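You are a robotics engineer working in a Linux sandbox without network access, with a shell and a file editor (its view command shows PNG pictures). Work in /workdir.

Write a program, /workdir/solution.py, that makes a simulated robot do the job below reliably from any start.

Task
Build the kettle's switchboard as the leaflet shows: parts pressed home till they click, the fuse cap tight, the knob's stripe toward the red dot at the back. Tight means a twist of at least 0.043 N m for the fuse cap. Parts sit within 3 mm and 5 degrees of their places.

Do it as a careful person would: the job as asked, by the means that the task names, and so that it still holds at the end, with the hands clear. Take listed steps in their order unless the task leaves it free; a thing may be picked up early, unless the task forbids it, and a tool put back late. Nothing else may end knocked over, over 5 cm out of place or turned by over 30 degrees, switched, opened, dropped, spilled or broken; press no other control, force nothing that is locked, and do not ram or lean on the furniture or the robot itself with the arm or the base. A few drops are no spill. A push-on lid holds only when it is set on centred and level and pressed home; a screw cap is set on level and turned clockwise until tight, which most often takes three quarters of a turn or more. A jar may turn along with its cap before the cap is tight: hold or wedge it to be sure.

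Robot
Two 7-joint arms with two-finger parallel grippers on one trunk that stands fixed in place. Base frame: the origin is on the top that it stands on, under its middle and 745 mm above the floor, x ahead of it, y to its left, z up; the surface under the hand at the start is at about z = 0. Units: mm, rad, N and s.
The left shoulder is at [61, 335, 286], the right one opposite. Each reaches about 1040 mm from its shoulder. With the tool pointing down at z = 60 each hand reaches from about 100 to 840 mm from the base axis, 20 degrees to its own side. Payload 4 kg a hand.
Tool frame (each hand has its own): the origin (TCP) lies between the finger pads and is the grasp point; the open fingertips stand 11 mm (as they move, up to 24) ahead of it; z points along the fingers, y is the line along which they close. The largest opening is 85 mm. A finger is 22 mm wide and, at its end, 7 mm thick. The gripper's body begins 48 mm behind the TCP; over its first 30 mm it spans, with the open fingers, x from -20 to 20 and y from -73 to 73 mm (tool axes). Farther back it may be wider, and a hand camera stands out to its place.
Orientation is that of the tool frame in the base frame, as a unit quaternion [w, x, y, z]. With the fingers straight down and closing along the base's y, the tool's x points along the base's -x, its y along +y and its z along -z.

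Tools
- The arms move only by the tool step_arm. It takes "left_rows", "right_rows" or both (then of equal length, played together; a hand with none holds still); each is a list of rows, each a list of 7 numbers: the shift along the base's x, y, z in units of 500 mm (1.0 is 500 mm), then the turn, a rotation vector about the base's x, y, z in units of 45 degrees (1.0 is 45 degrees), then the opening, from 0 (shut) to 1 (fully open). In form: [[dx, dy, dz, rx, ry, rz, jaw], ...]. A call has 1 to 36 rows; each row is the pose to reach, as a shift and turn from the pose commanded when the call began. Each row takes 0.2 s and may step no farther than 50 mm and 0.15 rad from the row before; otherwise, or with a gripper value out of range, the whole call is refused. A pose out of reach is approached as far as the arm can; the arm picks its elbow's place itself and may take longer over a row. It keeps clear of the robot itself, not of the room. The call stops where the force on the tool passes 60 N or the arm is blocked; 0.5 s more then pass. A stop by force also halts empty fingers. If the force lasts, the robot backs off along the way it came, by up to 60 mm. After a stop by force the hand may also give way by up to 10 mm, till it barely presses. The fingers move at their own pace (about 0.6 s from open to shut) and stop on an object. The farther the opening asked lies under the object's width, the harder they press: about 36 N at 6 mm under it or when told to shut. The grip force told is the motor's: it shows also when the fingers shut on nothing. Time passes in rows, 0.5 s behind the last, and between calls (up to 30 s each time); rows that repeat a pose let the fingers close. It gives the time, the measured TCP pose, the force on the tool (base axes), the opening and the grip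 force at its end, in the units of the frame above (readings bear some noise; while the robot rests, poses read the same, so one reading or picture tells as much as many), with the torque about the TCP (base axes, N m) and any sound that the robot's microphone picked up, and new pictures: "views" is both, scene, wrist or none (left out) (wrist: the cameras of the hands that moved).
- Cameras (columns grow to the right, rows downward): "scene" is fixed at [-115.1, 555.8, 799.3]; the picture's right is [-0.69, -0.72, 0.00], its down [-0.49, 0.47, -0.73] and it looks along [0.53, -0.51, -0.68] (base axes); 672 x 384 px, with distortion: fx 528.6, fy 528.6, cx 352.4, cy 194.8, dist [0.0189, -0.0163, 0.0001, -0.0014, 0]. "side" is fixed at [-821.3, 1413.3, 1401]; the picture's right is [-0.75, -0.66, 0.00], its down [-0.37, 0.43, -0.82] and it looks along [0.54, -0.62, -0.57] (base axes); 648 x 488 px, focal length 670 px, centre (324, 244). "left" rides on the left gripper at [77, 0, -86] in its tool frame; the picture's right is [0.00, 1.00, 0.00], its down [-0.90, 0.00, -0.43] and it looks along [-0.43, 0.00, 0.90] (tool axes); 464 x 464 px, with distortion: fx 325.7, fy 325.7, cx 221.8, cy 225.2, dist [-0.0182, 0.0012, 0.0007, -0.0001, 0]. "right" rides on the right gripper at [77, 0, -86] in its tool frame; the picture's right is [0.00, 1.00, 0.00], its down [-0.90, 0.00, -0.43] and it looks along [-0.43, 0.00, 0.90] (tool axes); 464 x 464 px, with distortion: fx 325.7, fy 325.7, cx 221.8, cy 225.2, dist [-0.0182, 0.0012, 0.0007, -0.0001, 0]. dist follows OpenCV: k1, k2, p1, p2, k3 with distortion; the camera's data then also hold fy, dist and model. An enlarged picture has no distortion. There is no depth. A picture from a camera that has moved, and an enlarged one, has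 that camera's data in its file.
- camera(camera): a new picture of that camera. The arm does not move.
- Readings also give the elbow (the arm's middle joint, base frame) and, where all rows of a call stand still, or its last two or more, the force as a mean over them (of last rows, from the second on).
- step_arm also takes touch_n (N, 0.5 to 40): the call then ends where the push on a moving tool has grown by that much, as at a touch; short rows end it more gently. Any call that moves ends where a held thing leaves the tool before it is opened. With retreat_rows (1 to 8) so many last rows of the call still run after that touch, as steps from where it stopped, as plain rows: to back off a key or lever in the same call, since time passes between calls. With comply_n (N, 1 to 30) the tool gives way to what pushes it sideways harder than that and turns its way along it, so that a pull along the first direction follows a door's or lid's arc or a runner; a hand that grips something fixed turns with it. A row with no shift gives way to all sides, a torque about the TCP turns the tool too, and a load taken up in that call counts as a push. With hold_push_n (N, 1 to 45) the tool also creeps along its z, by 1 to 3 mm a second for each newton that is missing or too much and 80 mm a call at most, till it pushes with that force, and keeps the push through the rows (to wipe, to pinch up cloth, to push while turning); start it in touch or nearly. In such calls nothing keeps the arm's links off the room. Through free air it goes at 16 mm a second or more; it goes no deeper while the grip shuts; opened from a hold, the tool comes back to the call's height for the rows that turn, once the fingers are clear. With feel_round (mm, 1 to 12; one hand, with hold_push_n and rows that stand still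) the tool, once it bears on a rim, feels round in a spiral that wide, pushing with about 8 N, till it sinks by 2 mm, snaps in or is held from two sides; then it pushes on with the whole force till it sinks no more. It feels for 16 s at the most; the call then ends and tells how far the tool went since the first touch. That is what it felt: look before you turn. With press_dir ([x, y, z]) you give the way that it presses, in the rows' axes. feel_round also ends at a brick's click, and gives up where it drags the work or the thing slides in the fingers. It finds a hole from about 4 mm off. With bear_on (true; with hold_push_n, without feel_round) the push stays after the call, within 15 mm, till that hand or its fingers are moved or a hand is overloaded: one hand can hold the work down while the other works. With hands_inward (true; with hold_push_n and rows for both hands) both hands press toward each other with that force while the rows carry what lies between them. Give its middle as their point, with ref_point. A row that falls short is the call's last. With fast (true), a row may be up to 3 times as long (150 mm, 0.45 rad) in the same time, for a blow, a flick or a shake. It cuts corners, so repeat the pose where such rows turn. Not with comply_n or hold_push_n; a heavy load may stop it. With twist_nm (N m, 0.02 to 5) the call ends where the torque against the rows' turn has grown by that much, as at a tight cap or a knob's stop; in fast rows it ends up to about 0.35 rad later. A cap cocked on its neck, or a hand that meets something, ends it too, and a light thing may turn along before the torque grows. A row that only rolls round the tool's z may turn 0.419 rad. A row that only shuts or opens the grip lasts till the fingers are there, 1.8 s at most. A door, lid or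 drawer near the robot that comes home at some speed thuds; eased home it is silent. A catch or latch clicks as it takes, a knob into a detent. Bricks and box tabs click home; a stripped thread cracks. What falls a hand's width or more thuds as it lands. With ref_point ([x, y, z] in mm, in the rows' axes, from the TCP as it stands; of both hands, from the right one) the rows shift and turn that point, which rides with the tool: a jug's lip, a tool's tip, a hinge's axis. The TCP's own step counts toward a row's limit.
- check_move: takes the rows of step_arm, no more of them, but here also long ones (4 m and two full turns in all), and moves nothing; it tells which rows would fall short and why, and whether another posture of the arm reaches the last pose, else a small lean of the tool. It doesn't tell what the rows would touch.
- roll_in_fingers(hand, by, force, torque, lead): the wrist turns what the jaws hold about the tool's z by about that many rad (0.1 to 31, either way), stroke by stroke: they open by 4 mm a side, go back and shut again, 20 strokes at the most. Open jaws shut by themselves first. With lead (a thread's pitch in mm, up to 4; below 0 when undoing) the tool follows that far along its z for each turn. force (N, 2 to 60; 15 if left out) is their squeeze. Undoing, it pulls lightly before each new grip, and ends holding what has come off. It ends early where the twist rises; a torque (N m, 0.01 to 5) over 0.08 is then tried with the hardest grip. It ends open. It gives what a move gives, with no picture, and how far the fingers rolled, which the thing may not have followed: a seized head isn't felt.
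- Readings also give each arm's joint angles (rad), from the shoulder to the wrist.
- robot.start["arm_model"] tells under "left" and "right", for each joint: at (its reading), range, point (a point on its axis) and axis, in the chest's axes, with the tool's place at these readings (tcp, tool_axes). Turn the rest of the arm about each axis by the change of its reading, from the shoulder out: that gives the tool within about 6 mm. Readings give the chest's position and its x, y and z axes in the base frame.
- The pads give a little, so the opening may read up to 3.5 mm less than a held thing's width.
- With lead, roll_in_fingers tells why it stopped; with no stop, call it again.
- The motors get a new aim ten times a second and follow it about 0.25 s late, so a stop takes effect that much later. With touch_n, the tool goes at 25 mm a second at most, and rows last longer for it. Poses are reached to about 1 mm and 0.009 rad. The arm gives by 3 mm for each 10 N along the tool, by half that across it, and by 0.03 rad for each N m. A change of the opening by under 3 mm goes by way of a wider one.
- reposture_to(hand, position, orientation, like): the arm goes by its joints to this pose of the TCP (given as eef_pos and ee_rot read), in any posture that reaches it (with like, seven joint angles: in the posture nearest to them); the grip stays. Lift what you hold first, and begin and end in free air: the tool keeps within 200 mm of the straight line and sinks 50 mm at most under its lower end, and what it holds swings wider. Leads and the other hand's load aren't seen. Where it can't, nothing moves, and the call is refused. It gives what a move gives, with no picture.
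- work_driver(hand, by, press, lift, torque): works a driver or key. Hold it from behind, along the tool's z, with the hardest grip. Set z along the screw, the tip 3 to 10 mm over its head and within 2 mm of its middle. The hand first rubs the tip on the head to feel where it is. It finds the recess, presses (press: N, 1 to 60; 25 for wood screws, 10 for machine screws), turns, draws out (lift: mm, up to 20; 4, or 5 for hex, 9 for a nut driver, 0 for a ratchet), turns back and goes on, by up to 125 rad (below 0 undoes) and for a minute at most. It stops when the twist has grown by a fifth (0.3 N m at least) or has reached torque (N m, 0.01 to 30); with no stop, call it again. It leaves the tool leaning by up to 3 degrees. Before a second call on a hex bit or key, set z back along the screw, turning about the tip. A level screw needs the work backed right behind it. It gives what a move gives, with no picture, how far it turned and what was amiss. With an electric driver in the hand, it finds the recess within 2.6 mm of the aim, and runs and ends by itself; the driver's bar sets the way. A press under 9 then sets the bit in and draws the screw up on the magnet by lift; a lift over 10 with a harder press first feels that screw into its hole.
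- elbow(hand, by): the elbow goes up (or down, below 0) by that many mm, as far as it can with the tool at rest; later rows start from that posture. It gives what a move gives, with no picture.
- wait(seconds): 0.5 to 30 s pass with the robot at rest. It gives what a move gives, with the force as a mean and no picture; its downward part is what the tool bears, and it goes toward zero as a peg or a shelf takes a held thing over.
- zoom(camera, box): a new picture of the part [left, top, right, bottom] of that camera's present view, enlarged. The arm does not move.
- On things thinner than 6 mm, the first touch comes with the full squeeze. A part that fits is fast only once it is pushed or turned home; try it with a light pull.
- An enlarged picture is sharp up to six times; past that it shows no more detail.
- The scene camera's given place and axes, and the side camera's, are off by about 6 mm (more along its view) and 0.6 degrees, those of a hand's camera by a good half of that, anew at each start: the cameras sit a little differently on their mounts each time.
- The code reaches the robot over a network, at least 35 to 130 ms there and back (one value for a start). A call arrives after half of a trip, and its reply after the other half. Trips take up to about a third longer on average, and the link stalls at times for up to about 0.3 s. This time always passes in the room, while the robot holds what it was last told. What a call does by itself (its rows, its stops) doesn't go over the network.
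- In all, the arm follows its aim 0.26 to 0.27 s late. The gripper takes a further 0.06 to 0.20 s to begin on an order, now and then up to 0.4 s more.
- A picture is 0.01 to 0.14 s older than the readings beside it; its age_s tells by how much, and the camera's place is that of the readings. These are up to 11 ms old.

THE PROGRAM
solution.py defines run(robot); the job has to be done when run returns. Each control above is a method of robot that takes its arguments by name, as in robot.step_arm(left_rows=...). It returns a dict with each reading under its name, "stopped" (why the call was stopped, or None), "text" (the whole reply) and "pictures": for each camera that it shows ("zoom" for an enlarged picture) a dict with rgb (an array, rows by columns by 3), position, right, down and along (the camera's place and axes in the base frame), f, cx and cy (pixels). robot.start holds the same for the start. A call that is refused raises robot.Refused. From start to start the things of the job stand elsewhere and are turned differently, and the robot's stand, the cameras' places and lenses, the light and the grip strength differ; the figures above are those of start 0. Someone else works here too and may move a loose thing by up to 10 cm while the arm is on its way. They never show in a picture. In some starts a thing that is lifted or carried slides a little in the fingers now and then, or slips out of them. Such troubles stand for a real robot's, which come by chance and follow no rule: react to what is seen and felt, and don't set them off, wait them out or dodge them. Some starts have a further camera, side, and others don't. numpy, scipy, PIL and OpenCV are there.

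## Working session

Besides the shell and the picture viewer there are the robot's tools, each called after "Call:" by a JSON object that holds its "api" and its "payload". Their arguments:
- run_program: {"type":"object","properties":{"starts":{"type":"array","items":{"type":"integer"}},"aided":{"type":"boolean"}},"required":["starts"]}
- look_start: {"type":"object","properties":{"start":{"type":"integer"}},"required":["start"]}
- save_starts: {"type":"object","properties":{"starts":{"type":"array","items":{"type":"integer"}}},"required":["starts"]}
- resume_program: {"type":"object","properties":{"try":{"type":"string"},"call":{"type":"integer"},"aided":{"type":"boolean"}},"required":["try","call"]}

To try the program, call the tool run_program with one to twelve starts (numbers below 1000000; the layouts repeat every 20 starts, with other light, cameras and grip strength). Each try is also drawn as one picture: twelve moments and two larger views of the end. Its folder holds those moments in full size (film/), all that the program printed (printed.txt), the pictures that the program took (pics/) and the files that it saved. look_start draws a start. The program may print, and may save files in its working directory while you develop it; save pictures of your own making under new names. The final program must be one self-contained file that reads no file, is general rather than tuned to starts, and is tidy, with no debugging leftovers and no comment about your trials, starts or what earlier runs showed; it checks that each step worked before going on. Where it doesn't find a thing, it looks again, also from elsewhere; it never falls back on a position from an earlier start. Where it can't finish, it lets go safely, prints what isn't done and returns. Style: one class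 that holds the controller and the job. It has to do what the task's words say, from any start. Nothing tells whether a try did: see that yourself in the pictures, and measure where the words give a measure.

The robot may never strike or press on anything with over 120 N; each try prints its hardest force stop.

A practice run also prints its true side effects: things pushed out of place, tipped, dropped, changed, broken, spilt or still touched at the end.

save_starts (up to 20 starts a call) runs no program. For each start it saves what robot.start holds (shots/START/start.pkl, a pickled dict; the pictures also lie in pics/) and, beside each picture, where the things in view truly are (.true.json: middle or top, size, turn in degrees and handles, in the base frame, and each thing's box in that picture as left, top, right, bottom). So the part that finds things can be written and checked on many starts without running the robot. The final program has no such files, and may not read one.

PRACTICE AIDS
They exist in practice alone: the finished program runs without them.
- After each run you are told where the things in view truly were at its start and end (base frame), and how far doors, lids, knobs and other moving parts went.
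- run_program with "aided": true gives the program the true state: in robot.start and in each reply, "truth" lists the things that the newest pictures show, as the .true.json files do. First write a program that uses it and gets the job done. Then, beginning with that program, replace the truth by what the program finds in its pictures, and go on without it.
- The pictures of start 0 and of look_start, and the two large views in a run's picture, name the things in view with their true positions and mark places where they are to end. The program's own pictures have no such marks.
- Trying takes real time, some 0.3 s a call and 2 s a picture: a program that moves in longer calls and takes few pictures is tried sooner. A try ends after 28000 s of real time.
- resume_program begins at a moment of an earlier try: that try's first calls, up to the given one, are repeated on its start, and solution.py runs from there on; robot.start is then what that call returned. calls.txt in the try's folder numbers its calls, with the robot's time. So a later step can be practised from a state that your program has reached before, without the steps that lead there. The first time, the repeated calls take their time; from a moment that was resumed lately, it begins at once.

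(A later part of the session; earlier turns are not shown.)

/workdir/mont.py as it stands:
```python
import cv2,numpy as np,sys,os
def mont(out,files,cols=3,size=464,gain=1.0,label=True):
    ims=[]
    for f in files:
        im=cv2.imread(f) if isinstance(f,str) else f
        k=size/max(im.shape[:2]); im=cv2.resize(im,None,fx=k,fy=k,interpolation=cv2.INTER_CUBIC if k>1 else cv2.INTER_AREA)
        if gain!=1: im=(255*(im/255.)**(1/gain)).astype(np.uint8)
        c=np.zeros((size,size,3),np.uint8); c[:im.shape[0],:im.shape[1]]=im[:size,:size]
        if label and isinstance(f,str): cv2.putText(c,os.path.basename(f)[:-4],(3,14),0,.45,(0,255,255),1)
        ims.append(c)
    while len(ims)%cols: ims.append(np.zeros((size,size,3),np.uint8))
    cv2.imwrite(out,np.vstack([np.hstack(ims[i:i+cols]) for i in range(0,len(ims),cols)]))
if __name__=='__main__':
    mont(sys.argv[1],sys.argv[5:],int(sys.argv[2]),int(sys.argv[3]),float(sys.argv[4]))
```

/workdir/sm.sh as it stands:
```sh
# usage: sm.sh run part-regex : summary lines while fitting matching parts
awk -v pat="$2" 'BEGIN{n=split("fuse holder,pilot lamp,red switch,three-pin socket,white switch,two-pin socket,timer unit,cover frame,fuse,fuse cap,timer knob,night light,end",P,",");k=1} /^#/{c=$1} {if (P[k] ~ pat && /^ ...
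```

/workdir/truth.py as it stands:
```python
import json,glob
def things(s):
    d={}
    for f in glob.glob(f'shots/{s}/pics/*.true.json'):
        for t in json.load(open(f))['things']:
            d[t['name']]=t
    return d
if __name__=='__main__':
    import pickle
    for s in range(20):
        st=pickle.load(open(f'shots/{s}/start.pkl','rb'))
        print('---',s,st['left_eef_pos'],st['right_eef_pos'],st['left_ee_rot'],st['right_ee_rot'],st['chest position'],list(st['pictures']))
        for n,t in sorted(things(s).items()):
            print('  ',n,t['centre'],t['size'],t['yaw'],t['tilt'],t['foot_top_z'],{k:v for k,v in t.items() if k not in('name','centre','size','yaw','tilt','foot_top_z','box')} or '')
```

```bash
cd /workdir && cat src/y4_job.py
```

```text
    # ------------------------------------------------------------ picking and placing

    def feel_way(self, hand, goal, force=6, slow=12.0):
        """Move straight to a goal, slowly over the last stretch; False where something is touched before."""
        path = glide(self.aim[hand], goal, stride=1.5)
        fast = max(0, len(path) - int(slow / 1.5))
        return self.follow(hand, path[:fast][::-3][::-1] + path[fast:], touch_n=force)

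    def check_hold(self):
        held = self.held
        if abs(self.width(held.hand) - held.width) > min(4.5, 0.6 * held.width):
            self.last_seen[held.part.name], self.held = self.measured(held.hand) @ held.T, None
            raise RuntimeError("it is not in the fingers")

    def pick(self, plan):
        """Take a part up as planned; False if it turns out to lie differently."""
        part, hand = plan.part, plan.hand
        self.failures.append((hand, self.loose[part.name] @ plan.grasp))
        self.opening[hand] = min(85.0, plan.width + plan.spare)
        if not self.go(hand, self.loose[part.name] @ plan.grasp @ shift(z=-BACK_OFF), plan.first_posture):
            raise RuntimeError("the way to it is barred")
        found = self.look_at_part(hand, part, self.loose[part.name])
        if not found.plausible:
            self.failures.pop()
            self.forget(part.name)
            raise RuntimeError("it is no longer where it was")
        away, turned = gap(found.T @ plan.grasp, self.loose[part.name] @ plan.grasp)
        self.loose[part.name], tool = found.T, found.T @ plan.grasp
        room = clearance(carried(tool, working_spheres(plan.width)), self.obstacles(but=[part.name]))
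        if away > 8 or turned > 12 or room < 0.5:
            self.failures.pop()
            return False
        self.move(hand, tool @ shift(z=-0.6 * BACK_OFF), stride=12)
        if not self.feel_way(hand, tool):
            self.forget(part.name)
            raise RuntimeError("the fingers met something")
        self.grip(hand, 0)
        miss = inverse(self.measured(hand)) @ tool
        in_hand = twist([0, rotvec(miss)[1], 0, miss[0, 3], 0, miss[2, 3]]) @ inverse(plan.grasp)
        self.held = SimpleNamespace(hand=hand, part=part, T=in_hand, width=plan.width, sure=tilt(found.T) < 0.5)
        self.forget(part.name)
        self.check_hold()
        self.move(hand, shift(z=30) @ self.aim[hand], stride=8)
        self.check_hold()
        return True

    def carry(self, goal, posture=None):
        """Bring the held part to a pose."""
        held = self.held
        for _ in range(2):
            arrived = self.travel(held.hand, goal @ inverse(held.T), posture)
            self.check_hold()
            if arrived:
                return
        raise RuntimeError("the way with it is barred")

    def sight_held(self, views):
        """Measure how the part lies in the fingers."""
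        held = self.held
        shape, tool = held.part.shape, self.measured(held.hand)
        screens, expected = surroundings(self.things()).screens, tool @ held.T
        spin = 0.2 if held.part.is_round else 8

        def fit(guess, pitch, depth):
            T = fit_pose(shape, guess, views, (2.5, 1.5, 1, 0.7, 0.5), (8, pitch, spin, 0.02, 0.02, depth), screens, tool[:3, :3])
            return edge_support(shape, T, views, 0.4, screens)[0], T

        slips = np.array([tool @ about((0, 0, tip_depth(held.width) - 4), shift(x, 0, z) @ turn(EY, angle)) @ held.T
                          for x, z, angle in itertools.product(range(-10, 11, 2), range(-4, 13, 2), range(-30, 31, 5))])
        likeliest = slips[np.argsort(-rough_scores(shape, slips, views, 150))[:3]]
        support, T = fit(expected, *((8, 3) if held.sure else (0.5, 0.7)))
        free_support, free = max((fit(guess, 0.1, 0.1) for guess in (expected, *likeliest)), key=lambda item: item[0])
        if free_support > support + 0.1:
            support, T, held.sure = free_support, free, False
        if support < 0.25:
            raise RuntimeError("it cannot be made out in the fingers")
        held.T = inverse(tool) @ T

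    def sight_case(self, views):
        """Measure where the case is, past whatever the hand holds."""
        shape, held = assembly(self.built), self.held
        screens = moved_planes(self.measured(held.hand) @ held.T, held.part.shape.planes) if held else ()
        case, support = best_fit(shape, [self.case], views, (2.5, 1.5, 1, 0.7, 0.5), LEVEL, screens)
        if support < 0.4:
            case, support = best_fit(shape, [case, *around(self.case, 4)], views, (6, 4, 2.5, 1.5, 1, 0.5), LEVEL, screens)
        if support > 0.25:
            self.case = case
        return support > 0.25

    def let_go(self):
        """Open the fingers a little and note where the part was left."""
        held, self.held = self.held, None
        self.loose[held.part.name] = self.measured(held.hand) @ held.T
        self.grip(held.hand, held.width + SPARE)

    def back_off(self, hand):
        self.move(hand, self.aim[hand] @ shift(z=-BACK_OFF), stride=12)

    def put_down(self, place, posture=None):
        """Set the held part down in a pose."""
        held = self.held
        self.carry(shift(z=35) @ place, posture)
        self.sight_held([self.look(held.hand, apply(shift(z=35) @ place, held.part.shape.middle), 1.6 * held.part.shape.size.max())])
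        self.move(held.hand, shift(z=20) @ place @ inverse(held.T), stride=10)
        self.feel_way(held.hand, shift(z=-1.5) @ place @ inverse(held.T), force=4)
        self.check_hold()
        self.let_go()
        self.back_off(held.hand)

    def recover(self):
        """After a mishap: set down what is held and lift the hands clear."""
        if self.held:
            hand, part = self.held.hand, self.held.part
            T = self.measured(hand) @ self.held.T
            self.move(hand, shift(z=float(np.clip(CASE_TOP + 45 - T[2, 3], 0, 60))) @ self.aim[hand], stride=8)
            turned = T if tilt(T) > 25 else leaning(T[:3, 2], EZ) @ T
            places = [self.board @ FRAME_REST @ seat for seat in seats(FRAME)] if part is FRAME else [
                set_on(part, spot, turned) for spot in self.free_spots(part, T[:3, 3])]
            for place in sorted(places, key=lambda place: round(gap(place, T)[1] / 90)):
                try:
                    if self.held and self.travel(hand, shift(z=30) @ place @ inverse(self.held.T)):
                        self.check_hold()
                        self.feel_way(hand, shift(z=-6) @ place @ inverse(self.held.T), force=4, slow=24)
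                        self.let_go()
                except RuntimeError:
                    break
            if self.held:
                self.feel_way(hand, shift(z=-self.aim[hand][2, 3]) @ self.aim[hand], force=4, slow=0)
                self.let_go()
            self.forget(part.name)
        for hand in HANDS:
            if self.aim[hand][2, 3] < 125:
                self.back_off(hand)

    # ------------------------------------------------------------ fitting

    def insert(self, plan):
        """Bring the held part into its guide and leave it there."""
        held, part, hand = self.held, plan.part, plan.hand

        def over(height):
            return shift(z=height) @ self.case @ plan.goal.seat @ inverse(held.T)

        def height():
            return (self.measured(hand) @ held.T - self.case @ part.seat)[2, 3]

        def sight(close):
            self.check_hold()
            views = [self.look(hand)]
            if close:
                for end in (-95, 0, 95) if part is FRAME else (0,):
                    point = apply(self.measured(hand) @ held.T, part.shape.middle + end * EX)
                    if in_picture(views[0], project(views[0], point)[0], -40):
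                        views.append(self.look(hand, point, 80))
            self.sight_held(views[-1:] if part is not FRAME else views)
            if not self.sight_case(views):
                self.recover()
                self.find_case()
                raise RuntimeError("the case was not where it had been")

        hover = 42 - part.seat[2, 3]
        self.carry(shift(z=hover) @ self.case @ plan.goal.seat, plan.second_posture)
        sight(False)
        self.move(hand, over(hover - 3), stride=10)
        self.feel_way(hand, over(part.entry + 4), slow=0)
        for nudge in ((0, 0), (0, 0), (0, 0), (1, 0), (-1, 0), (0, 1), (0, -1)):
            sight(True)
            aside = shift(*self.case[:3, :2] @ nudge * (0.6 if part is FRAME else 1.2))
            self.move(hand, aside @ over(part.entry + 2.5), stride=3)
            self.feel_way(hand, aside @ over(part.release), force=5, slow=30)
            self.check_hold()
            if height() < part.entry - 2.5:
                if height() > part.release + 1.5:
                    self.move(hand, shift(z=part.release - height()) @ self.aim[hand], stride=1.5)
                self.let_go()
                return
            if abs(height() - part.entry) < 2.5:
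                held.T = inverse(self.measured(hand)) @ shift(z=part.entry - height()) @ self.measured(hand) @ held.T
                held.sure = True
            self.move(hand, shift(z=part.entry + 4 - height()) @ self.aim[hand], stride=3)
        raise RuntimeError("it does not enter its place")

    def stand_over(self, part, height, opening):
        """Bring a hand upright over a part's seat, its fingertips at this height of the part; gives the hand and its pose."""
        tools = [self.case @ part.seat @ turn(EZ, angle) @ shift(z=height + tip_depth(opening)) @ DOWN
                 for angle in range(0, 360, 30 if part.is_round else 180)]
        hand, tool = min(itertools.product(HANDS, tools), key=lambda way: sum(gap(self.aim[way[0]], way[1])))
        away, turned = gap(self.aim[hand], tool)
        if away < 60 and turned < 30:
            self.move(hand, raised(self.aim[hand], tool[2, 3]), stride=8)
            self.opening[hand] = opening
            self.move(hand, tool, stride=15, rest=1)
            return hand, tool
        for hand in HANDS:
            if self.aim[hand][2, 3] < 160:
                self.back_off(hand)
        solids = self.obstacles()
        ways = [(self.reach(hand, shift(z=10) @ tool, solids), hand, tool) for hand in HANDS for tool in tools[::1 + 2 * part.is_round]]
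        for (posture, _), hand, tool in sorted(ways, key=lambda way: way[0][1] + 0.3 * self.is_parked(way[1])):
            self.opening[hand] = opening
            if posture is not None and self.go(hand, shift(z=25) @ tool, posture) and self.move(hand, tool, stride=12):
                return hand, tool
        raise RuntimeError("no hand gets over its place")

    def press(self, part, heard):
        """Press a part that sits in its guide home with the fingertips, which also feel its height; gives the hand."""
        opening, top, force = part.press
        lead = min(part.entry, part.release + 6) + 3
        hand, tool = self.stand_over(part, top + lead, opening)
        for push in (force, min(1.5 * force, 40)):
            overrun = max(4, push / 3.3)
            self.feel_way(hand, shift(z=-lead - overrun) @ tool, force=push, slow=lead / 2 + overrun)
            proud = self.measured(hand)[2, 3] - tool[2, 3] + lead
            self.move(hand, tool, stride=8)
            clicked = [sound for sound in self.sounds[heard:] if sound in ("snap", "click", "pop")][-1:] not in ([], ["pop"])
            if abs(proud) < 1.6 and (clicked or not part.clicks):
                return hand
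        if abs(proud) < 1.6:
            print(f"The {part.name} sits at its depth, but no click was heard.")
            return hand
        self.forget(part.name)
        raise RuntimeError("it does not go home")

    def screw(self, part):
        """Turn the cap that sits on its neck till it is tight."""
        lead = part.band[1] + part.entry - 8
        hand, tool = self.stand_over(part, 11 + lead, part.shape.size[0] + 12)
        if not self.feel_way(hand, shift(z=-lead) @ tool):
            self.forget(part.name)
            raise RuntimeError("the fingers met something")
        for _ in range(3):
            self.order("roll_in_fingers", hand=hand, by=16, force=15, torque=0.12, lead=1.5)
            self.aim[hand], self.opening[hand] = self.measured(hand), self.width(hand)
            if "twist" in (self.reply["stopped"] or ""):
                return
        self.forget(part.name)
        raise RuntimeError("it does not get tight")

    def turn_straight(self, part):
        """Turn the knob on its shaft till its stripe points the right way."""
        T, width = self.loose[part.name], part.shape.size[0]
        lead = part.band[1] - 4
        hand, tool = self.stand_over(part, (T - self.case @ part.seat)[2, 3] + 8 + lead, width + 10)
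        tool = shift(z=-lead) @ tool
        if self.feel_way(hand, tool):
            self.grip(hand, width - 4)
            self.move(hand, tool @ turn(EZ, misturn(part, inverse(self.case) @ T)), twist_nm=0.15)
            self.grip(hand, width + 10)

    def in_guide(self, part):
        T = inverse(self.case) @ self.loose[part.name]
        offset = (T - part.seat)[:3, 3]
        return (np.linalg.norm(offset[:2]) < 3.5 and offset[2] < part.entry - 1 and tilt(T) < 10
                and (part.is_round or abs(misturn(part, T)) < 30))

    def advance(self, part, heard):
        """Take the next step with a part; True once it is in its place."""
        if part.name not in self.loose:
            self.search(part)
        if not self.in_guide(part):
            plan = self.plan(part)
            if not self.pick(plan):
                return False
            if plan.goal.seat is None:
                self.put_down(plan.goal.T, plan.second_posture)
                return False
            self.insert(plan)
        if part.name == "fuse cap":
            self.screw(part)
        elif part.is_round and abs(misturn(part, inverse(self.case) @ self.loose[part.name])) > 3:
            self.turn_straight(part)
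        return self.confirm(self.press(part, heard), part)

    def confirm(self, hand, part):
        """See whether a part sits in its place, the right way round."""
        self.forget(part.name)
        self.move(hand, shift(z=15) @ self.aim[hand], stride=15)
        self.sight_case([self.look(hand)])
        seat, scene = self.case @ part.seat, surroundings(self.things())
        views = [self.look(hand, apply(seat, part.shape.middle), 1.3 * part.shape.size.max() + 30)]
        guesses = [T for T in lookalikes(part, seat) if tilt(T) < 1][:None if part.folds == 1 else 1]
        found = best_of(judge(part, fit_pose(part.shape, T, views, (2, 1.5, 1, 0.7), LEVEL, scene.screens), views, scene)
                        for T in guesses)
        self.last_fit = found
        if not found.plausible or gap(found.T, seat)[0] > 2.5:
            raise RuntimeError("it is not seen in its place")
        if abs(misturn(part, inverse(self.case) @ found.T)) > 3.5:
            self.loose[part.name] = found.T
            return False
        self.built.append(part.name)
        return True

    def fit(self, part):
        heard, self.failures = len(self.sounds), []
        for _ in range(12):
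            try:
                if self.advance(part, heard):
                    return
            except (RuntimeError, self.robot.Refused) as trouble:
                print(f"Trouble with the {part.name}: {trouble}.")
                self.recover()
        raise RuntimeError(f"the {part.name} could not be fitted")

    def build(self):
        try:
            self.survey()
            for part in PARTS.values():
                self.fit(part)
            print("The switchboard is built.")
        except (RuntimeError, self.robot.Refused) as trouble:
            print(f"Stopped: {trouble}. Not done: {', '.join(name for name in PARTS if name not in self.built)}.")
        self.recover()
        for hand in HANDS * 2:
            self.park(hand)


def run(robot):
    Builder(robot).build()
```

```bash
cd /workdir && ls runs | tail -20; ls -la runs/022_start5; grep -n "PRINT" runs/022_start5/log.txt | cut -c1-200; sh sm.sh 022_start5 'red switch'
```

```text
018_start34
018_start35
018_start37
018_start39
019_start0
019_start1
020_start0
021_start0
022_start10
022_start11
022_start12
022_start15
022_start2
022_start3
022_start4
022_start5
022_start6
022_start7
022_start8
022_start9
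total 220284
drwxr-xr-x  4 agent agent      4096 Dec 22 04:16 .
drwxr-xr-x 52 agent agent      4096 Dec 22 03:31 ..
-rw-r--r--  1 agent agent     11080 Jan  1  1970 calls.txt
drwxr-xr-x  2 agent agent      4096 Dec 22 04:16 film
-rw-r--r--  1 agent agent   1454217 Jan  1  1970 film.png
-rw-r--r--  1 agent agent     79216 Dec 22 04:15 log.txt
drwxr-xr-x  2 agent agent     20480 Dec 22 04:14 pics
-rw-r--r--  1 agent agent       348 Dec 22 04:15 printed.txt
-rw-r--r--  1 agent agent    105759 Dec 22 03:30 solution.py
-rw-r--r--  1 agent agent 223869318 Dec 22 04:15 views.pkl
172:PRINT Trouble with the red switch: the way with it is barred.
359:PRINT Trouble with the cover frame: no hand can get at it.
485:PRINT Trouble with the fuse: it is no longer where it was.
552:PRINT Trouble with the fuse: it does not go home.
595:PRINT Trouble with the fuse: it does not go home.
638:PRINT Trouble with the fuse: it does not go home.
685:PRINT Trouble with the fuse: it does not go home.
686:PRINT dev limit
#143 plan red switch left cost 0.57 w 40 spare 18 grasp [7.0,-0.0,40.53] r[0.0,0.0,180.0] slant 0 seat [330.7,-54.4,49.0] tilt 0.0 yaw -89.6
#145 look_at_part red switch sup 0.66 col 0.89 [304.0,-280.4,9.0] tilt 0.0 yaw -108.7 moved [1.2 0. ]
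#149 PRINT Trouble with the red switch: the way with it is barred.
#170 search red switch cover frame [198.1,-112.1,19.4] tilt 25.6 yaw -91.2; timer unit [311.9,-344.6,9.0] tilt 0.0 yaw -61.3; three-pin socket [178.8,163.4,9.0] tilt 0.0 
#170 plan red switch left cost 0.63 w 40 spare 18 grasp [7.0,-0.0,40.53] r[0.0,0.0,180.0] slant 0 seat [330.7,-54.4,49.0] tilt 0.0 yaw -89.6
#173 look_at_part red switch sup 0.63 col 0.89 [199.4,-316.8,9.0] tilt 0.0 yaw -108.7 moved [0.4 0.2]
#179 sight_held [9.2,-0.59,-42.32] r[-1.3,-0.0,180.0] sure False at [330.7,-50.3,98.9] tilt 0.7 yaw -89.7
#183 sight_held [8.97,-0.85,-41.94] r[1.4,-0.0,-180.0] sure False at [329.9,-54.8,63.3] tilt 0.2 yaw -89.7
#188 sight_held [7.38,-1.28,-40.04] r[-1.4,-0.0,180.0] sure True at [330.9,-56.8,63.6] tilt 0.4 yaw -89.7
#198 confirm True sup 0.69 col 0.67 [0.1,0.3,0.0] tilt 0.0 yaw -0.1
#198 fit ========== red switch done
```

```bash
cd /workdir && sed -n 160,200p runs/022_start5/log.txt | cut -c1-330; cat mock.py; cat /tmp/p1.py
```

```text
>> sight_case True [ 331.06 -109.97   59.  ] -89.62
#143 cpu=0.1 zoom left v83 confirm [331. -32.  56.] 81.61000000000001
>> confirm True sup 0.82 col 0.52 [0.0, 0.0, 0.0] tilt 0.0 yaw 1.1
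>> fit ========== pilot lamp done
>> plan red switch left cost 0.57 w 40 spare 18 grasp [7.0, -0.0, 40.53] r[0.0, 0.0, 180.0] slant 0 seat [330.7, -54.4, 49.0] tilt 0.0 yaw -89.6
#144 t=237.1 cpu=2.3 step left 6 travel<go  p=[298.3, -282.8, 93.9] F=[-0.1, 0.3, 0.0] M=[0.01, 0.02, 0.0] w=57.7 q=[1.1, 1.1, -0.3, 0.9, 0.3, 1.3, 0.6]  e=[-2.7, 3.4, -0.6]
#145 cpu=0.0 zoom left v84 look_at_part [ 303. -280.   26.] 91.61000000000001
>> look_at_part red switch sup 0.66 col 0.89 [304.0, -280.4, 9.0] tilt 0.0 yaw -108.7 moved [1.2 0. ]
#146 t=239.0 cpu=0.2 step left 2 pick<advance  p=[300.0, -284.2, 77.1] F=[0.2, -0.3, -1.1] M=[0.0, 0.03, -0.01] w=57.7 q=[1.1, 1.1, -0.3, 0.9, 0.3, 1.2, 0.6]  e=[-1.8, 2.9, 0.6]
#147 t=242.2 cpu=0.0 step left 12 feel_way<pick {'touch_n': 6} p=[302.8, -287.4, 48.6] F=[-0.1, 0.8, -0.2] M=[0.01, 0.02, 0.0] w=57.7 q=[1.1, 1.1, -0.3, 0.9, 0.3, 1.2, 0.6]  e=[1.0, -0.3, -0.9]
#148 t=245.1 cpu=0.0 step left 1 grip<pick  p=[302.7, -287.7, 49.1] F=[0.3, -0.1, 2.8] M=[0.01, 0.06, 0.02] w=40.1 q=[1.1, 1.1, -0.3, 0.9, 0.3, 1.2, 0.6]  e=[0.7, -0.6, -0.2]
#149 t=246.8 cpu=0.0 step left 4 pick<advance  p=[302.3, -287.3, 78.8] F=[-0.2, 0.2, -0.3] M=[0.0, 0.02, 0.01] w=40.1 q=[1.1, 1.1, -0.3, 0.9, 0.3, 1.2, 0.6]  e=[0.3, -0.2, -0.5]
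PRINT Trouble with the red switch: the way with it is barred.
#150 t=250.8 cpu=1.5 step left 8 recover<fit  p=[302.0, -288.7, 139.1] F=[0.5, 0.0, 0.1] M=[-0.02, -0.04, -0.04] w=40.1 q=[1.1, 1.0, -0.3, 0.8, 0.3, 1.4, 0.6]  e=[-0.1, -1.5, -0.1]
#151 t=252.3 cpu=0.1 step left 3 travel<recover  p=[196.7, -324.2, 77.5] F=[-0.6, 0.6, 0.1] M=[0.0, 0.08, -0.03] w=40.1 q=[1.3, 1.1, -0.3, 0.8, 0.3, 1.3, 0.4]  e=[-1.0, -1.3, -1.6]
#152 t=256.9 cpu=0.0 step left 19 feel_way<recover {'touch_n': 4} p=[197.3, -323.5, 49.3] F=[0.9, 0.5, 0.1] M=[-0.03, -0.02, -0.02] w=40.1 q=[1.3, 1.1, -0.3, 0.8, 0.3, 1.2, 0.4] stopped in row 19 (left hand): the force on the tool changed by as much as was asked; the commanded pose now lies on the row's line, as far along as the
#153 t=259.0 cpu=0.0 step left 1 grip<let_go  p=[197.2, -323.5, 49.3] F=[1.0, 0.2, -0.6] M=[0.02, 0.03, -0.01] w=46.8 q=[1.3, 1.1, -0.3, 0.8, 0.3, 1.2, 0.4]  e=[-0.5, -0.6, -0.0]
#154 t=260.8 cpu=0.0 step left 4 back_off<recover  p=[196.2, -323.8, 94.1] F=[-1.2, 0.5, 0.4] M=[-0.03, 0.01, -0.04] w=46.8 q=[1.3, 1.1, -0.3, 0.8, 0.3, 1.3, 0.4]  e=[-1.9, -1.0, -0.2]
#155 t=266.4 cpu=0.2 step left 19 travel<park  p=[330.0, 450.6, 296.2] F=[-0.3, 0.0, -0.4] M=[0.03, 0.01, -0.03] w=46.8 q=[0.1, -0.0, 0.5, 1.9, 0.0, 1.2, 0.4]  e=[0.0, 0.6, -3.8]
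#156 t=267.9 cpu=0.1 step right 3 travel<go  p=[225.1, -416.2, 342.8] F=[0.0, -0.4, 0.1] M=[-0.02, 0.02, 0.0] w=21.4 q=[0.3, -0.4, 0.5, 2.0, 0.2, 1.5, 0.1]  e=[2.1, 3.8, -1.2]
#157 t=269.3 cpu=0.0 step right 1 grip<scan  p=[225.5, -416.2, 342.7] F=[-0.8, 1.3, 0.4] M=[0.0, 0.01, -0.01] w=85.3 q=[0.3, -0.4, 0.5, 2.0, 0.2, 1.5, 0.1]  e=[2.5, 3.8, -1.3]
#158 cpu=0.0 zoom right v85 scan None None
#159 cpu=0.1 zoom right v86 scan [ 236. -167.   20.] 90
#160 cpu=0.0 zoom right v87 scan [ 197. -313.   20.] 90
#161 cpu=0.0 zoom right v88 scan [ 200. -199.   20.] 90
#162 cpu=0.0 zoom right v89 scan [ 186. -152.   20.] 90
#163 t=275.1 cpu=0.1 step right 6 travel<go  p=[221.5, -154.2, 340.9] F=[-0.3, 0.9, -0.6] M=[-0.03, 0.0, 0.01] w=85.3 q=[0.4, -0.2, -0.3, 1.9, -0.1, 1.4, -0.7]  e=[-1.5, 5.8, -3.1]
#164 cpu=0.0 zoom right v90 scan None None
#165 cpu=0.0 zoom right v91 check_places [331. -54.  56.] 90
#166 cpu=0.3 zoom right v92 scan [ 198. -321.   20.] 90
#167 cpu=0.0 zoom right v93 scan [ 187. -208.   20.] 90
#168 cpu=0.0 zoom right v94 scan [186. -17.  20.] 90
#169 cpu=0.0 zoom right v95 scan [185. -59.  20.] 90
#170 cpu=0.0 zoom right v96 scan [185. -84.  20.] 90
>> search red switch cover frame [198.1, -112.1, 19.4] tilt 25.6 yaw -91.2; timer unit [311.9, -344.6, 9.0] tilt 0.0 yaw -61.3; three-pin socket [178.8, 163.4, 9.0] tilt 0.0 yaw -111.6; two-pin socket [178.9, 230.9, 9.0] tilt 0.0 yaw 177.4; night light [409.5, -516.8, -0.0] tilt 0.0 yaw -159.8; white switch [187.2, 86.6, 9.0] ti
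>> plan red switch left cost 0.63 w 40 spare 18 grasp [7.0, -0.0, 40.53] r[0.0, 0.0, 180.0] slant 0 seat [330.7, -54.4, 49.0] tilt 0.0 yaw -89.6
#171 t=288.6 cpu=4.8 step right 7 travel<park  p=[329.8, -447.2, 298.8] F=[-0.4, -0.3, 0.2] M=[0.03, -0.01, 0.0] w=85.3 q=[0.1, -0.0, 0.5, 1.9, 0.0, 1.2, 0.4]  e=[-0.2, 2.8, -1.2]
#172 t=293.8 cpu=0.2 step left 19 travel<go  p=[195.0, -322.7, 97.3] F=[-0.6, -0.7, 0.2] M=[0.01, 0.01, 0.01] w=57.8 q=[1.3, 1.1, -0.3, 0.8, 0.3, 1.3, 0.4]  e=[-2.2, 0.2, 2.8]
#173 cpu=0.0 zoom left v97 look_at_part [ 199. -316.   26.] 91.61000000000001
>> look_at_part red switch sup 0.63 col 0.89 [199.4, -316.8, 9.0] tilt 0.0 yaw -108.7 moved [0.4 0.2]
#174 t=296.7 cpu=0.3 step left 2 pick<advance  p=[197.5, -322.4, 77.4] F=[-0.3, 0.0, 0.0] M=[-0.02, 0.0, -0.01] w=57.8 q=[1.2, 1.1, -0.3, 0.8, 0.3, 1.3, 0.4]  e=[0.3, 1.0, 0.9]
"""Kinematic stand-in for the robot, for checking the program's logic offline."""
import sys,pickle,os
sys.path.insert(0,'/workdir')
import numpy as np
import solution as S
from solution import *
from truth import things
class Refused(Exception): pass
class Mock:
    Refused=Refused
    def __init__(self,s):
        os.chdir('/workdir'); st=pickle.load(open(f'shots/{s}/start.pkl','rb')); self.truth=list(things(s).values()); os.chdir('/tmp')
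        self.start=st; st['truth']=self.truth; self.t=0
        chest=pose(np.array(st["chest axes"]).T,st["chest position"])
        self.arms={h:make_arm(st['arm_model'][h],chest) for h in HANDS}
        self.q={h:np.array(st[h+'_joint angles']) for h in HANDS}; self.w={h:85. for h in HANDS}; self.T={}
        for h in HANDS:
            w,x,y,z=st[h+'_ee_rot']; self.T[h]=pose(Rotation.from_quat([x,y,z,w]).as_matrix(),st[h+'_eef_pos'])
        self.swings=0
    def reply(self,text='',stopped=None):
        r=dict(text=text,stopped=stopped,time_s=round(self.t,1))
        for h in HANDS:
            x,y,z,w=Rotation.from_matrix(self.T[h][:3,:3]).as_quat()
            r.update({h+'_eef_pos':self.T[h][:3,3].round(1).tolist(),h+'_ee_rot':[w,x,y,z],h+'_force':[0,0,0],h+'_torque':[0,0,0],h+'_width':round(self.w[h],1),h+'_joint angles':self.q[h].tolist(),h+'_grasp_force':0})
        return r
    def step_arm(self,left_rows=None,right_rows=None,**o):
        self.t+=0.6
        for h,rows in (('left',left_rows),('right',right_rows)):
            if not rows: continue
            assert 1<=len(rows)<=36
            A=self.T[h]
            for r in rows:
                r=np.array(r); T=pose(twist([*r[3:6]*np.pi/4,0,0,0])[:3,:3]@A[:3,:3],A[:3,3]+r[:3]*500); d,a=gap(T,self.T[h])
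                assert d<=50 and np.radians(a)<=.15 and 0<=r[6]<=1,(d,a,r)
                q,ok=solve_joints(self.arms[h],T[None],self.q[h][None],8); self.t+=.2
                if not ok[0]: return self.reply('out of reach')
                self.q[h]=q[0]; self.T[h]=T; self.w[h]=r[6]*85
        return self.reply()
    def reposture_to(self,hand,position,orientation,like):
        w,x,y,z=orientation; self.T[hand]=pose(Rotation.from_quat([x,y,z,w]).as_matrix(),position)
        self.t+=1.5+2*np.abs(self.q[hand]-like).max(); self.q[hand]=np.array(like); self.swings+=1
        return self.reply()
    def zoom(self,camera,box):
        assert min(box)>=0 and max(box)<=464 and box[2]>box[0] and box[3]>box[1],box
        C=self.T[camera]@CAMERA_IN_TOOL; p=self.start['pictures'][camera]; k=464/(box[2]-box[0])
        return dict(truth=self.truth,pictures=dict(zoom=dict(rgb=np.zeros((464,464,3),np.uint8),position=C[:3,3],right=C[:3,0],down=C[:3,1],along=C[:3,2],f=p['f']*k,cx=(p['cx']-box[0])*k,cy=(p['cy']-box[1])*k)))
if __name__=='__main__':
    import time
    for s in map(int,sys.argv[1:]):
        m=Mock(s); t=time.time(); S._views.clear(); S.note('=== start',s); S.run(m); print(s,'sim',round(m.t),'cpu',round(time.time()-t,1),'swings',m.swings,'views',len(S._views))
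from dbg import *
import lib
st=pickle.load(open('shots/0/start.pkl','rb'))
b=Builder(SimpleNamespace(start=st,Refused=ValueError))
b.board=shift(340,-10,9)@turn(EZ,-90); b.case=shift(380,-10,59)@turn(EZ,-90); b.leaflet=shift(515,-110,0)@turn(EZ,-90)
names=list(PARTS)
def _p(T): return f"{np.round(T[:3,3]).tolist()} tilt {tilt(T):.0f}"
for name,R,spot in (('pilot lamp',turn(EY,90),(300,250,9)),('white switch',turn(EZ,70)@turn(EY,90),(200,-250,9)),('fuse holder',turn(EZ,20)@turn(EX,155),(470,200,9)),('fuse cap',turn(EZ,40)@turn(EX,90),(300,250,9)),
   ('fuse cap',turn(EX,180),(300,250,9)),('timer knob',turn(EX,90),(300,250,9)),('night light',turn(EZ,30)@turn(EX,135),(300,-250,9)),('night light',turn(EZ,30)@turn(EX,90),(300,-250,9)),('night light',turn(EZ,30),(300,-250,9)),('fuse',turn(EX,90),(300,-250,9)),('timer unit',turn(EX,180),(300,-250,9)),('timer unit',turn(EX,90),(300,-250,9)),('timer knob',turn(EX,0),(300,-250,9))):
    part=PARTS[name]; b.built=names[:names.index(name)]; b.loose={name:set_on(part,np.array(spot,float),R)}
    print(name,_p(b.loose[name]))
    for k in range(4):
        t=time.time()
        try: p=b.plan(part)
        except RuntimeError as e: print('   ',e); break
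        print('   ',p.hand,f"cost {p.cost:.1f} w {p.width:.0f} slant {slant(b.loose[name]@p.grasp):.0f}->{slant(p.goal.T@p.grasp):.0f}",'seat' if p.goal.seat is not None else 'rest',_p(p.goal.T),f"{time.time()-t:.1f}s")
        if p.goal.seat is not None: break
        b.loose[name]=shift(z=-.6)@p.goal.T
```

```bash
cd /workdir && cat dbg.py ed.py; free -m; df -h /workdir | tail -1
```

```text
import sys,pickle,glob,time
src=''.join(open(f).read()+'\n\n' for f in sorted(glob.glob('/workdir/src/[a-x]*.py')))+''.join(open(f).read() for f in sorted(glob.glob('/workdir/src/y*.py')))
open('/workdir/lib.py','w').write(src)
sys.path.insert(0,'/workdir')
from lib import *
from mont import mont
np.set_printoptions(precision=3,suppress=True,linewidth=170)
def overlay(view,items,k=2,gain=1.3,label=None):
    im=cv2.resize((255*(view.rgb[:,:,::-1]/255.)**(1/gain)).astype(np.uint8),None,fx=k,fy=k,interpolation=cv2.INTER_CUBIC)
    for shape,T in items:
        idx,rim=seen_edges(shape,T,view)
        uv,_=project(view,apply(T,shape.points[idx]))
        for p in uv: cv2.circle(im,(int(((p[0]+.5)*k-.5)*16),int(((p[1]+.5)*k-.5)*16)),int(8*k+8),(255,0,255),-1,cv2.LINE_AA,4)
    if label: cv2.putText(im,label,(4,int(28*k)),0,.9*k,(0,255,255),int(2*k))
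    return im
def records(run): return pickle.load(open(f'/workdir/runs/{run}/views.pkl','rb'))
def view_of(e,mount=None):
    v=make_view(e['pic'],e['hand'],e['tcp'],e['mount'] if mount is None else mount[e['hand']])
    v.robot_depth=cv2.resize(e['depth'],tuple(v.size.tolist()),interpolation=cv2.INTER_NEAREST).astype(np.float32); v.e=e
    return v
def truths(R):
    d={}
    for e in R:
        for t in e['truth'] or []: d.setdefault(t['name'],t)
    return d
DATA=[22,24,27,28,30,31,32,33,34,35,37,39]
def sub(f,a,b,n=1):
    f='/workdir/src/'+f if not f.startswith(('src','/','dev')) else f
    s=open(f).read(); assert s.count(a)>=1,(f,a); assert n==0 or s.count(a)==n,(f,a,s.count(a)); open(f,'w').write(s.replace(a,b))
def method(f,name,new):
    """replace a def (method or function) by new text"""
    import re
    f='/workdir/src/'+f; s=open(f).read()
    m=re.search(r'^( *)def '+name+r'\(',s,re.M); ind=m.group(1)
    e=re.search(r'\n\n+(?= {0,%d}[^ \n])'%len(ind),s[m.end():])
    end=m.end()+e.start() if e else len(s.rstrip('\n'))
    new=new.strip('\n')
    if not new: open(f,'w').write(s[:m.start()]+s[end:].lstrip('\n')); return
    open(f,'w').write(s[:m.start()]+new+s[end:])
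               total        used        free      shared  buff/cache   available
Mem:            3984         293        3727          13         175        3690
Swap:              0           0           0
/dev/vda        252G  4.2G   77G   6% /
```

```bash
cd /workdir && grep -n ">> survey" runs/022_start{5,7,10,15,9}/log.txt; grep -n -B3 -A1 "barred" runs/022_start{7,10}/log.txt | cut -c1-260; grep -n -B8 "barred" runs/022_start{7,10}/log.txt | grep ">> plan" | cut -c1-260
```

```text
runs/022_start5/log.txt:25:>> survey board [290.5, -109.6, 9.0] tilt 0.0 yaw -89.8 case [329.9, -110.3, 59.0] tilt 0.0 yaw -89.7 leaflet [464.4, -199.5, -0.0] tilt 0.0 yaw -90.1
runs/022_start7/log.txt:25:>> survey board [340.4, 40.1, 9.0] tilt 0.0 yaw -90.1 case [380.1, 40.0, 59.0] tilt 0.0 yaw -90.0 leaflet [512.9, -63.8, -0.0] tilt 0.0 yaw -91.2
runs/022_start10/log.txt:24:>> survey board [289.8, -60.5, 9.0] tilt 0.0 yaw -90.0 case [329.8, -60.3, 59.0] tilt 0.0 yaw -90.0 leaflet [462.1, -170.4, 0.0] tilt 0.0 yaw -88.3
runs/022_start15/log.txt:27:>> survey board [340.2, -10.0, 9.0] tilt 0.0 yaw -90.1 case [380.0, -10.1, 59.0] tilt 0.0 yaw -90.0 leaflet [515.1, -110.1, 0.0] tilt 0.0 yaw -90.0
runs/022_start9/log.txt:25:>> survey board [290.1, -110.1, 9.0] tilt 0.0 yaw -90.0 case [329.8, -110.0, 59.0] tilt 0.0 yaw -89.9 leaflet [464.5, -211.0, -0.0] tilt 0.0 yaw -89.8
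runs/022_start7/log.txt-122-#109 t=169.0 cpu=0.0 step left 12 feel_way<pick {'touch_n': 6} p=[333.1, -287.6, 49.3] F=[0.7, -0.8, -0.1] M=[-0.01, 0.0, -0.01] w=58.3 q=[1.1, 1.1, -0.2, 0.8, 0.2, 1.2, -0.1]  e=[0.3, 0.0, -0.2]
runs/022_start7/log.txt-123-#110 t=170.9 cpu=0.0 step left 1 grip<pick  p=[333.1, -287.5, 49.5] F=[0.5, -0.4, 0.0] M=[-0.02, 0.01, 0.03] w=40.1 q=[1.1, 1.1, -0.2, 0.8, 0.2, 1.2, -0.1]  e=[0.2, 0.1, 0.0]
runs/022_start7/log.txt-124-#111 t=172.6 cpu=0.0 step left 4 pick<advance  p=[333.0, -288.1, 79.0] F=[0.0, -0.6, -0.6] M=[0.0, 0.01, 0.01] w=40.1 q=[1.1, 1.1, -0.2, 0.8, 0.2, 1.3, -0.1]  e=[0.1, -0.5, -0.5]
runs/022_start7/log.txt:125:PRINT Trouble with the pilot lamp: the way with it is barred.
runs/022_start7/log.txt-126-#112 t=178.1 cpu=3.1 step left 8 recover<fit  p=[332.2, -288.1, 139.7] F=[-0.3, 0.0, -0.9] M=[0.01, 0.01, -0.01] w=40.1 q=[1.1, 1.1, -0.2, 0.7, 0.2, 1.4, -0.1]  e=[-0.7, -0.4, 0.3]
--
runs/022_start10/log.txt-92-#88 t=156.9 cpu=0.0 step left 12 feel_way<pick {'touch_n': 6} p=[507.6, 84.6, 34.3] F=[-0.4, 1.1, 0.2] M=[0.01, 0.02, -0.02] w=46.3 q=[0.2, 1.0, 0.3, 2.0, -1.7, 1.1, 0.3]  e=[-0.1, 0.4, -0.0]
runs/022_start10/log.txt-93-#89 t=159.4 cpu=0.0 step left 1 grip<pick  p=[507.7, 84.8, 34.4] F=[-0.4, 0.0, 0.6] M=[-0.06, 0.02, -0.02] w=40.0 q=[0.2, 1.0, 0.3, 2.0, -1.7, 1.1, 0.3]  e=[0.1, 0.5, 0.1]
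runs/022_start10/log.txt-94-#90 t=161.0 cpu=0.0 step left 4 pick<advance  p=[507.4, 84.5, 64.1] F=[0.2, 0.2, -0.6] M=[0.0, -0.02, 0.01] w=40.0 q=[0.3, 0.9, 0.3, 2.0, -1.6, 1.1, 0.2]  e=[-0.2, 0.2, -0.2]
runs/022_start10/log.txt:95:PRINT Trouble with the fuse holder: the way with it is barred.
runs/022_start10/log.txt-96-#91 t=165.8 cpu=3.0 step left 5 recover<fit  p=[507.2, 84.9, 102.0] F=[0.3, -0.6, -0.8] M=[0.0, 0.02, -0.02] w=40.0 q=[0.3, 0.8, 0.4, 2.0, -1.6, 1.1, 0.1]  e=[-0.4, 0.5, -0.1]
--
runs/022_start10/log.txt-123-#115 t=212.1 cpu=4.8 step left 8 travel<carry  p=[282.0, 353.0, 380.4] F=[-0.2, 0.2, 0.7] M=[-0.02, 0.02, 0.02] w=21.9 q=[0.2, 0.0, 0.2, 1.7, 0.1, 1.8, 0.2]  e=[-0.3, -1.3, 0.4]
runs/022_start10/log.txt-124-REFUSED reposture_to swing<travel it found no way there; nothing moved
runs/022_start10/log.txt-125-REFUSED reposture_to swing<travel it found no way there; nothing moved
runs/022_start10/log.txt:126:PRINT Trouble with the fuse holder: the way with it is barred.
runs/022_start10/log.txt-127-#116 t=218.8 cpu=4.1 step left 1 recover<fit  p=[282.3, 353.2, 380.1] F=[-0.4, 0.4, -0.3] M=[0.01, 0.03, 0.02] w=21.9 q=[0.2, 0.0, 0.2, 1.7, 0.1, 1.8, 0.2]  e=[0.0, -1.1, 0.1]
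--
runs/022_start10/log.txt-165->> plan fuse holder left cost 3.42 w 22 spare 18 grasp [-0.0, -15.82, 38.9] r[23.5, -23.5, 87.8] slant 60 rest [212.0, 344.0, 0.6] tilt 0.0 yaw 135.0
runs/022_start10/log.txt-166-#150 t=288.3 cpu=7.6 step left 7 travel<go  p=[212.4, 241.8, 380.3] F=[-0.5, 0.5, 0.2] M=[0.03, 0.0, 0.06] w=39.9 q=[0.2, -0.0, -0.8, 1.8, 0.3, 1.8, 0.6]  e=[0.7, -0.3, 0.3]
runs/022_start10/log.txt-167-REFUSED reposture_to swing<travel it found no way there; nothing moved
runs/022_start10/log.txt:168:PRINT Trouble with the fuse holder: the way to it is barred.
runs/022_start10/log.txt-169->> plan fuse holder left cost 4.92 w 22 spare 18 grasp [-0.0, -15.82, 38.9] r[23.5, -23.5, 87.8] slant 60 rest [212.0, 344.0, 0.6] tilt 0.0 yaw 135.0
runs/022_start7/log.txt-117->> plan pilot lamp left cost 0.74 w 40 spare 18 grasp [7.0, 0.0, 40.53] r[0.0, 0.0, 0.0] slant 0 seat [379.7, 118.3, 49.0] tilt 0.0 yaw -90.0
runs/022_start10/log.txt-165->> plan fuse holder left cost 3.42 w 22 spare 18 grasp [-0.0, -15.82, 38.9] r[23.5, -23.5, 87.8] slant 60 rest [212.0, 344.0, 0.6] tilt 0.0 yaw 135.0
```

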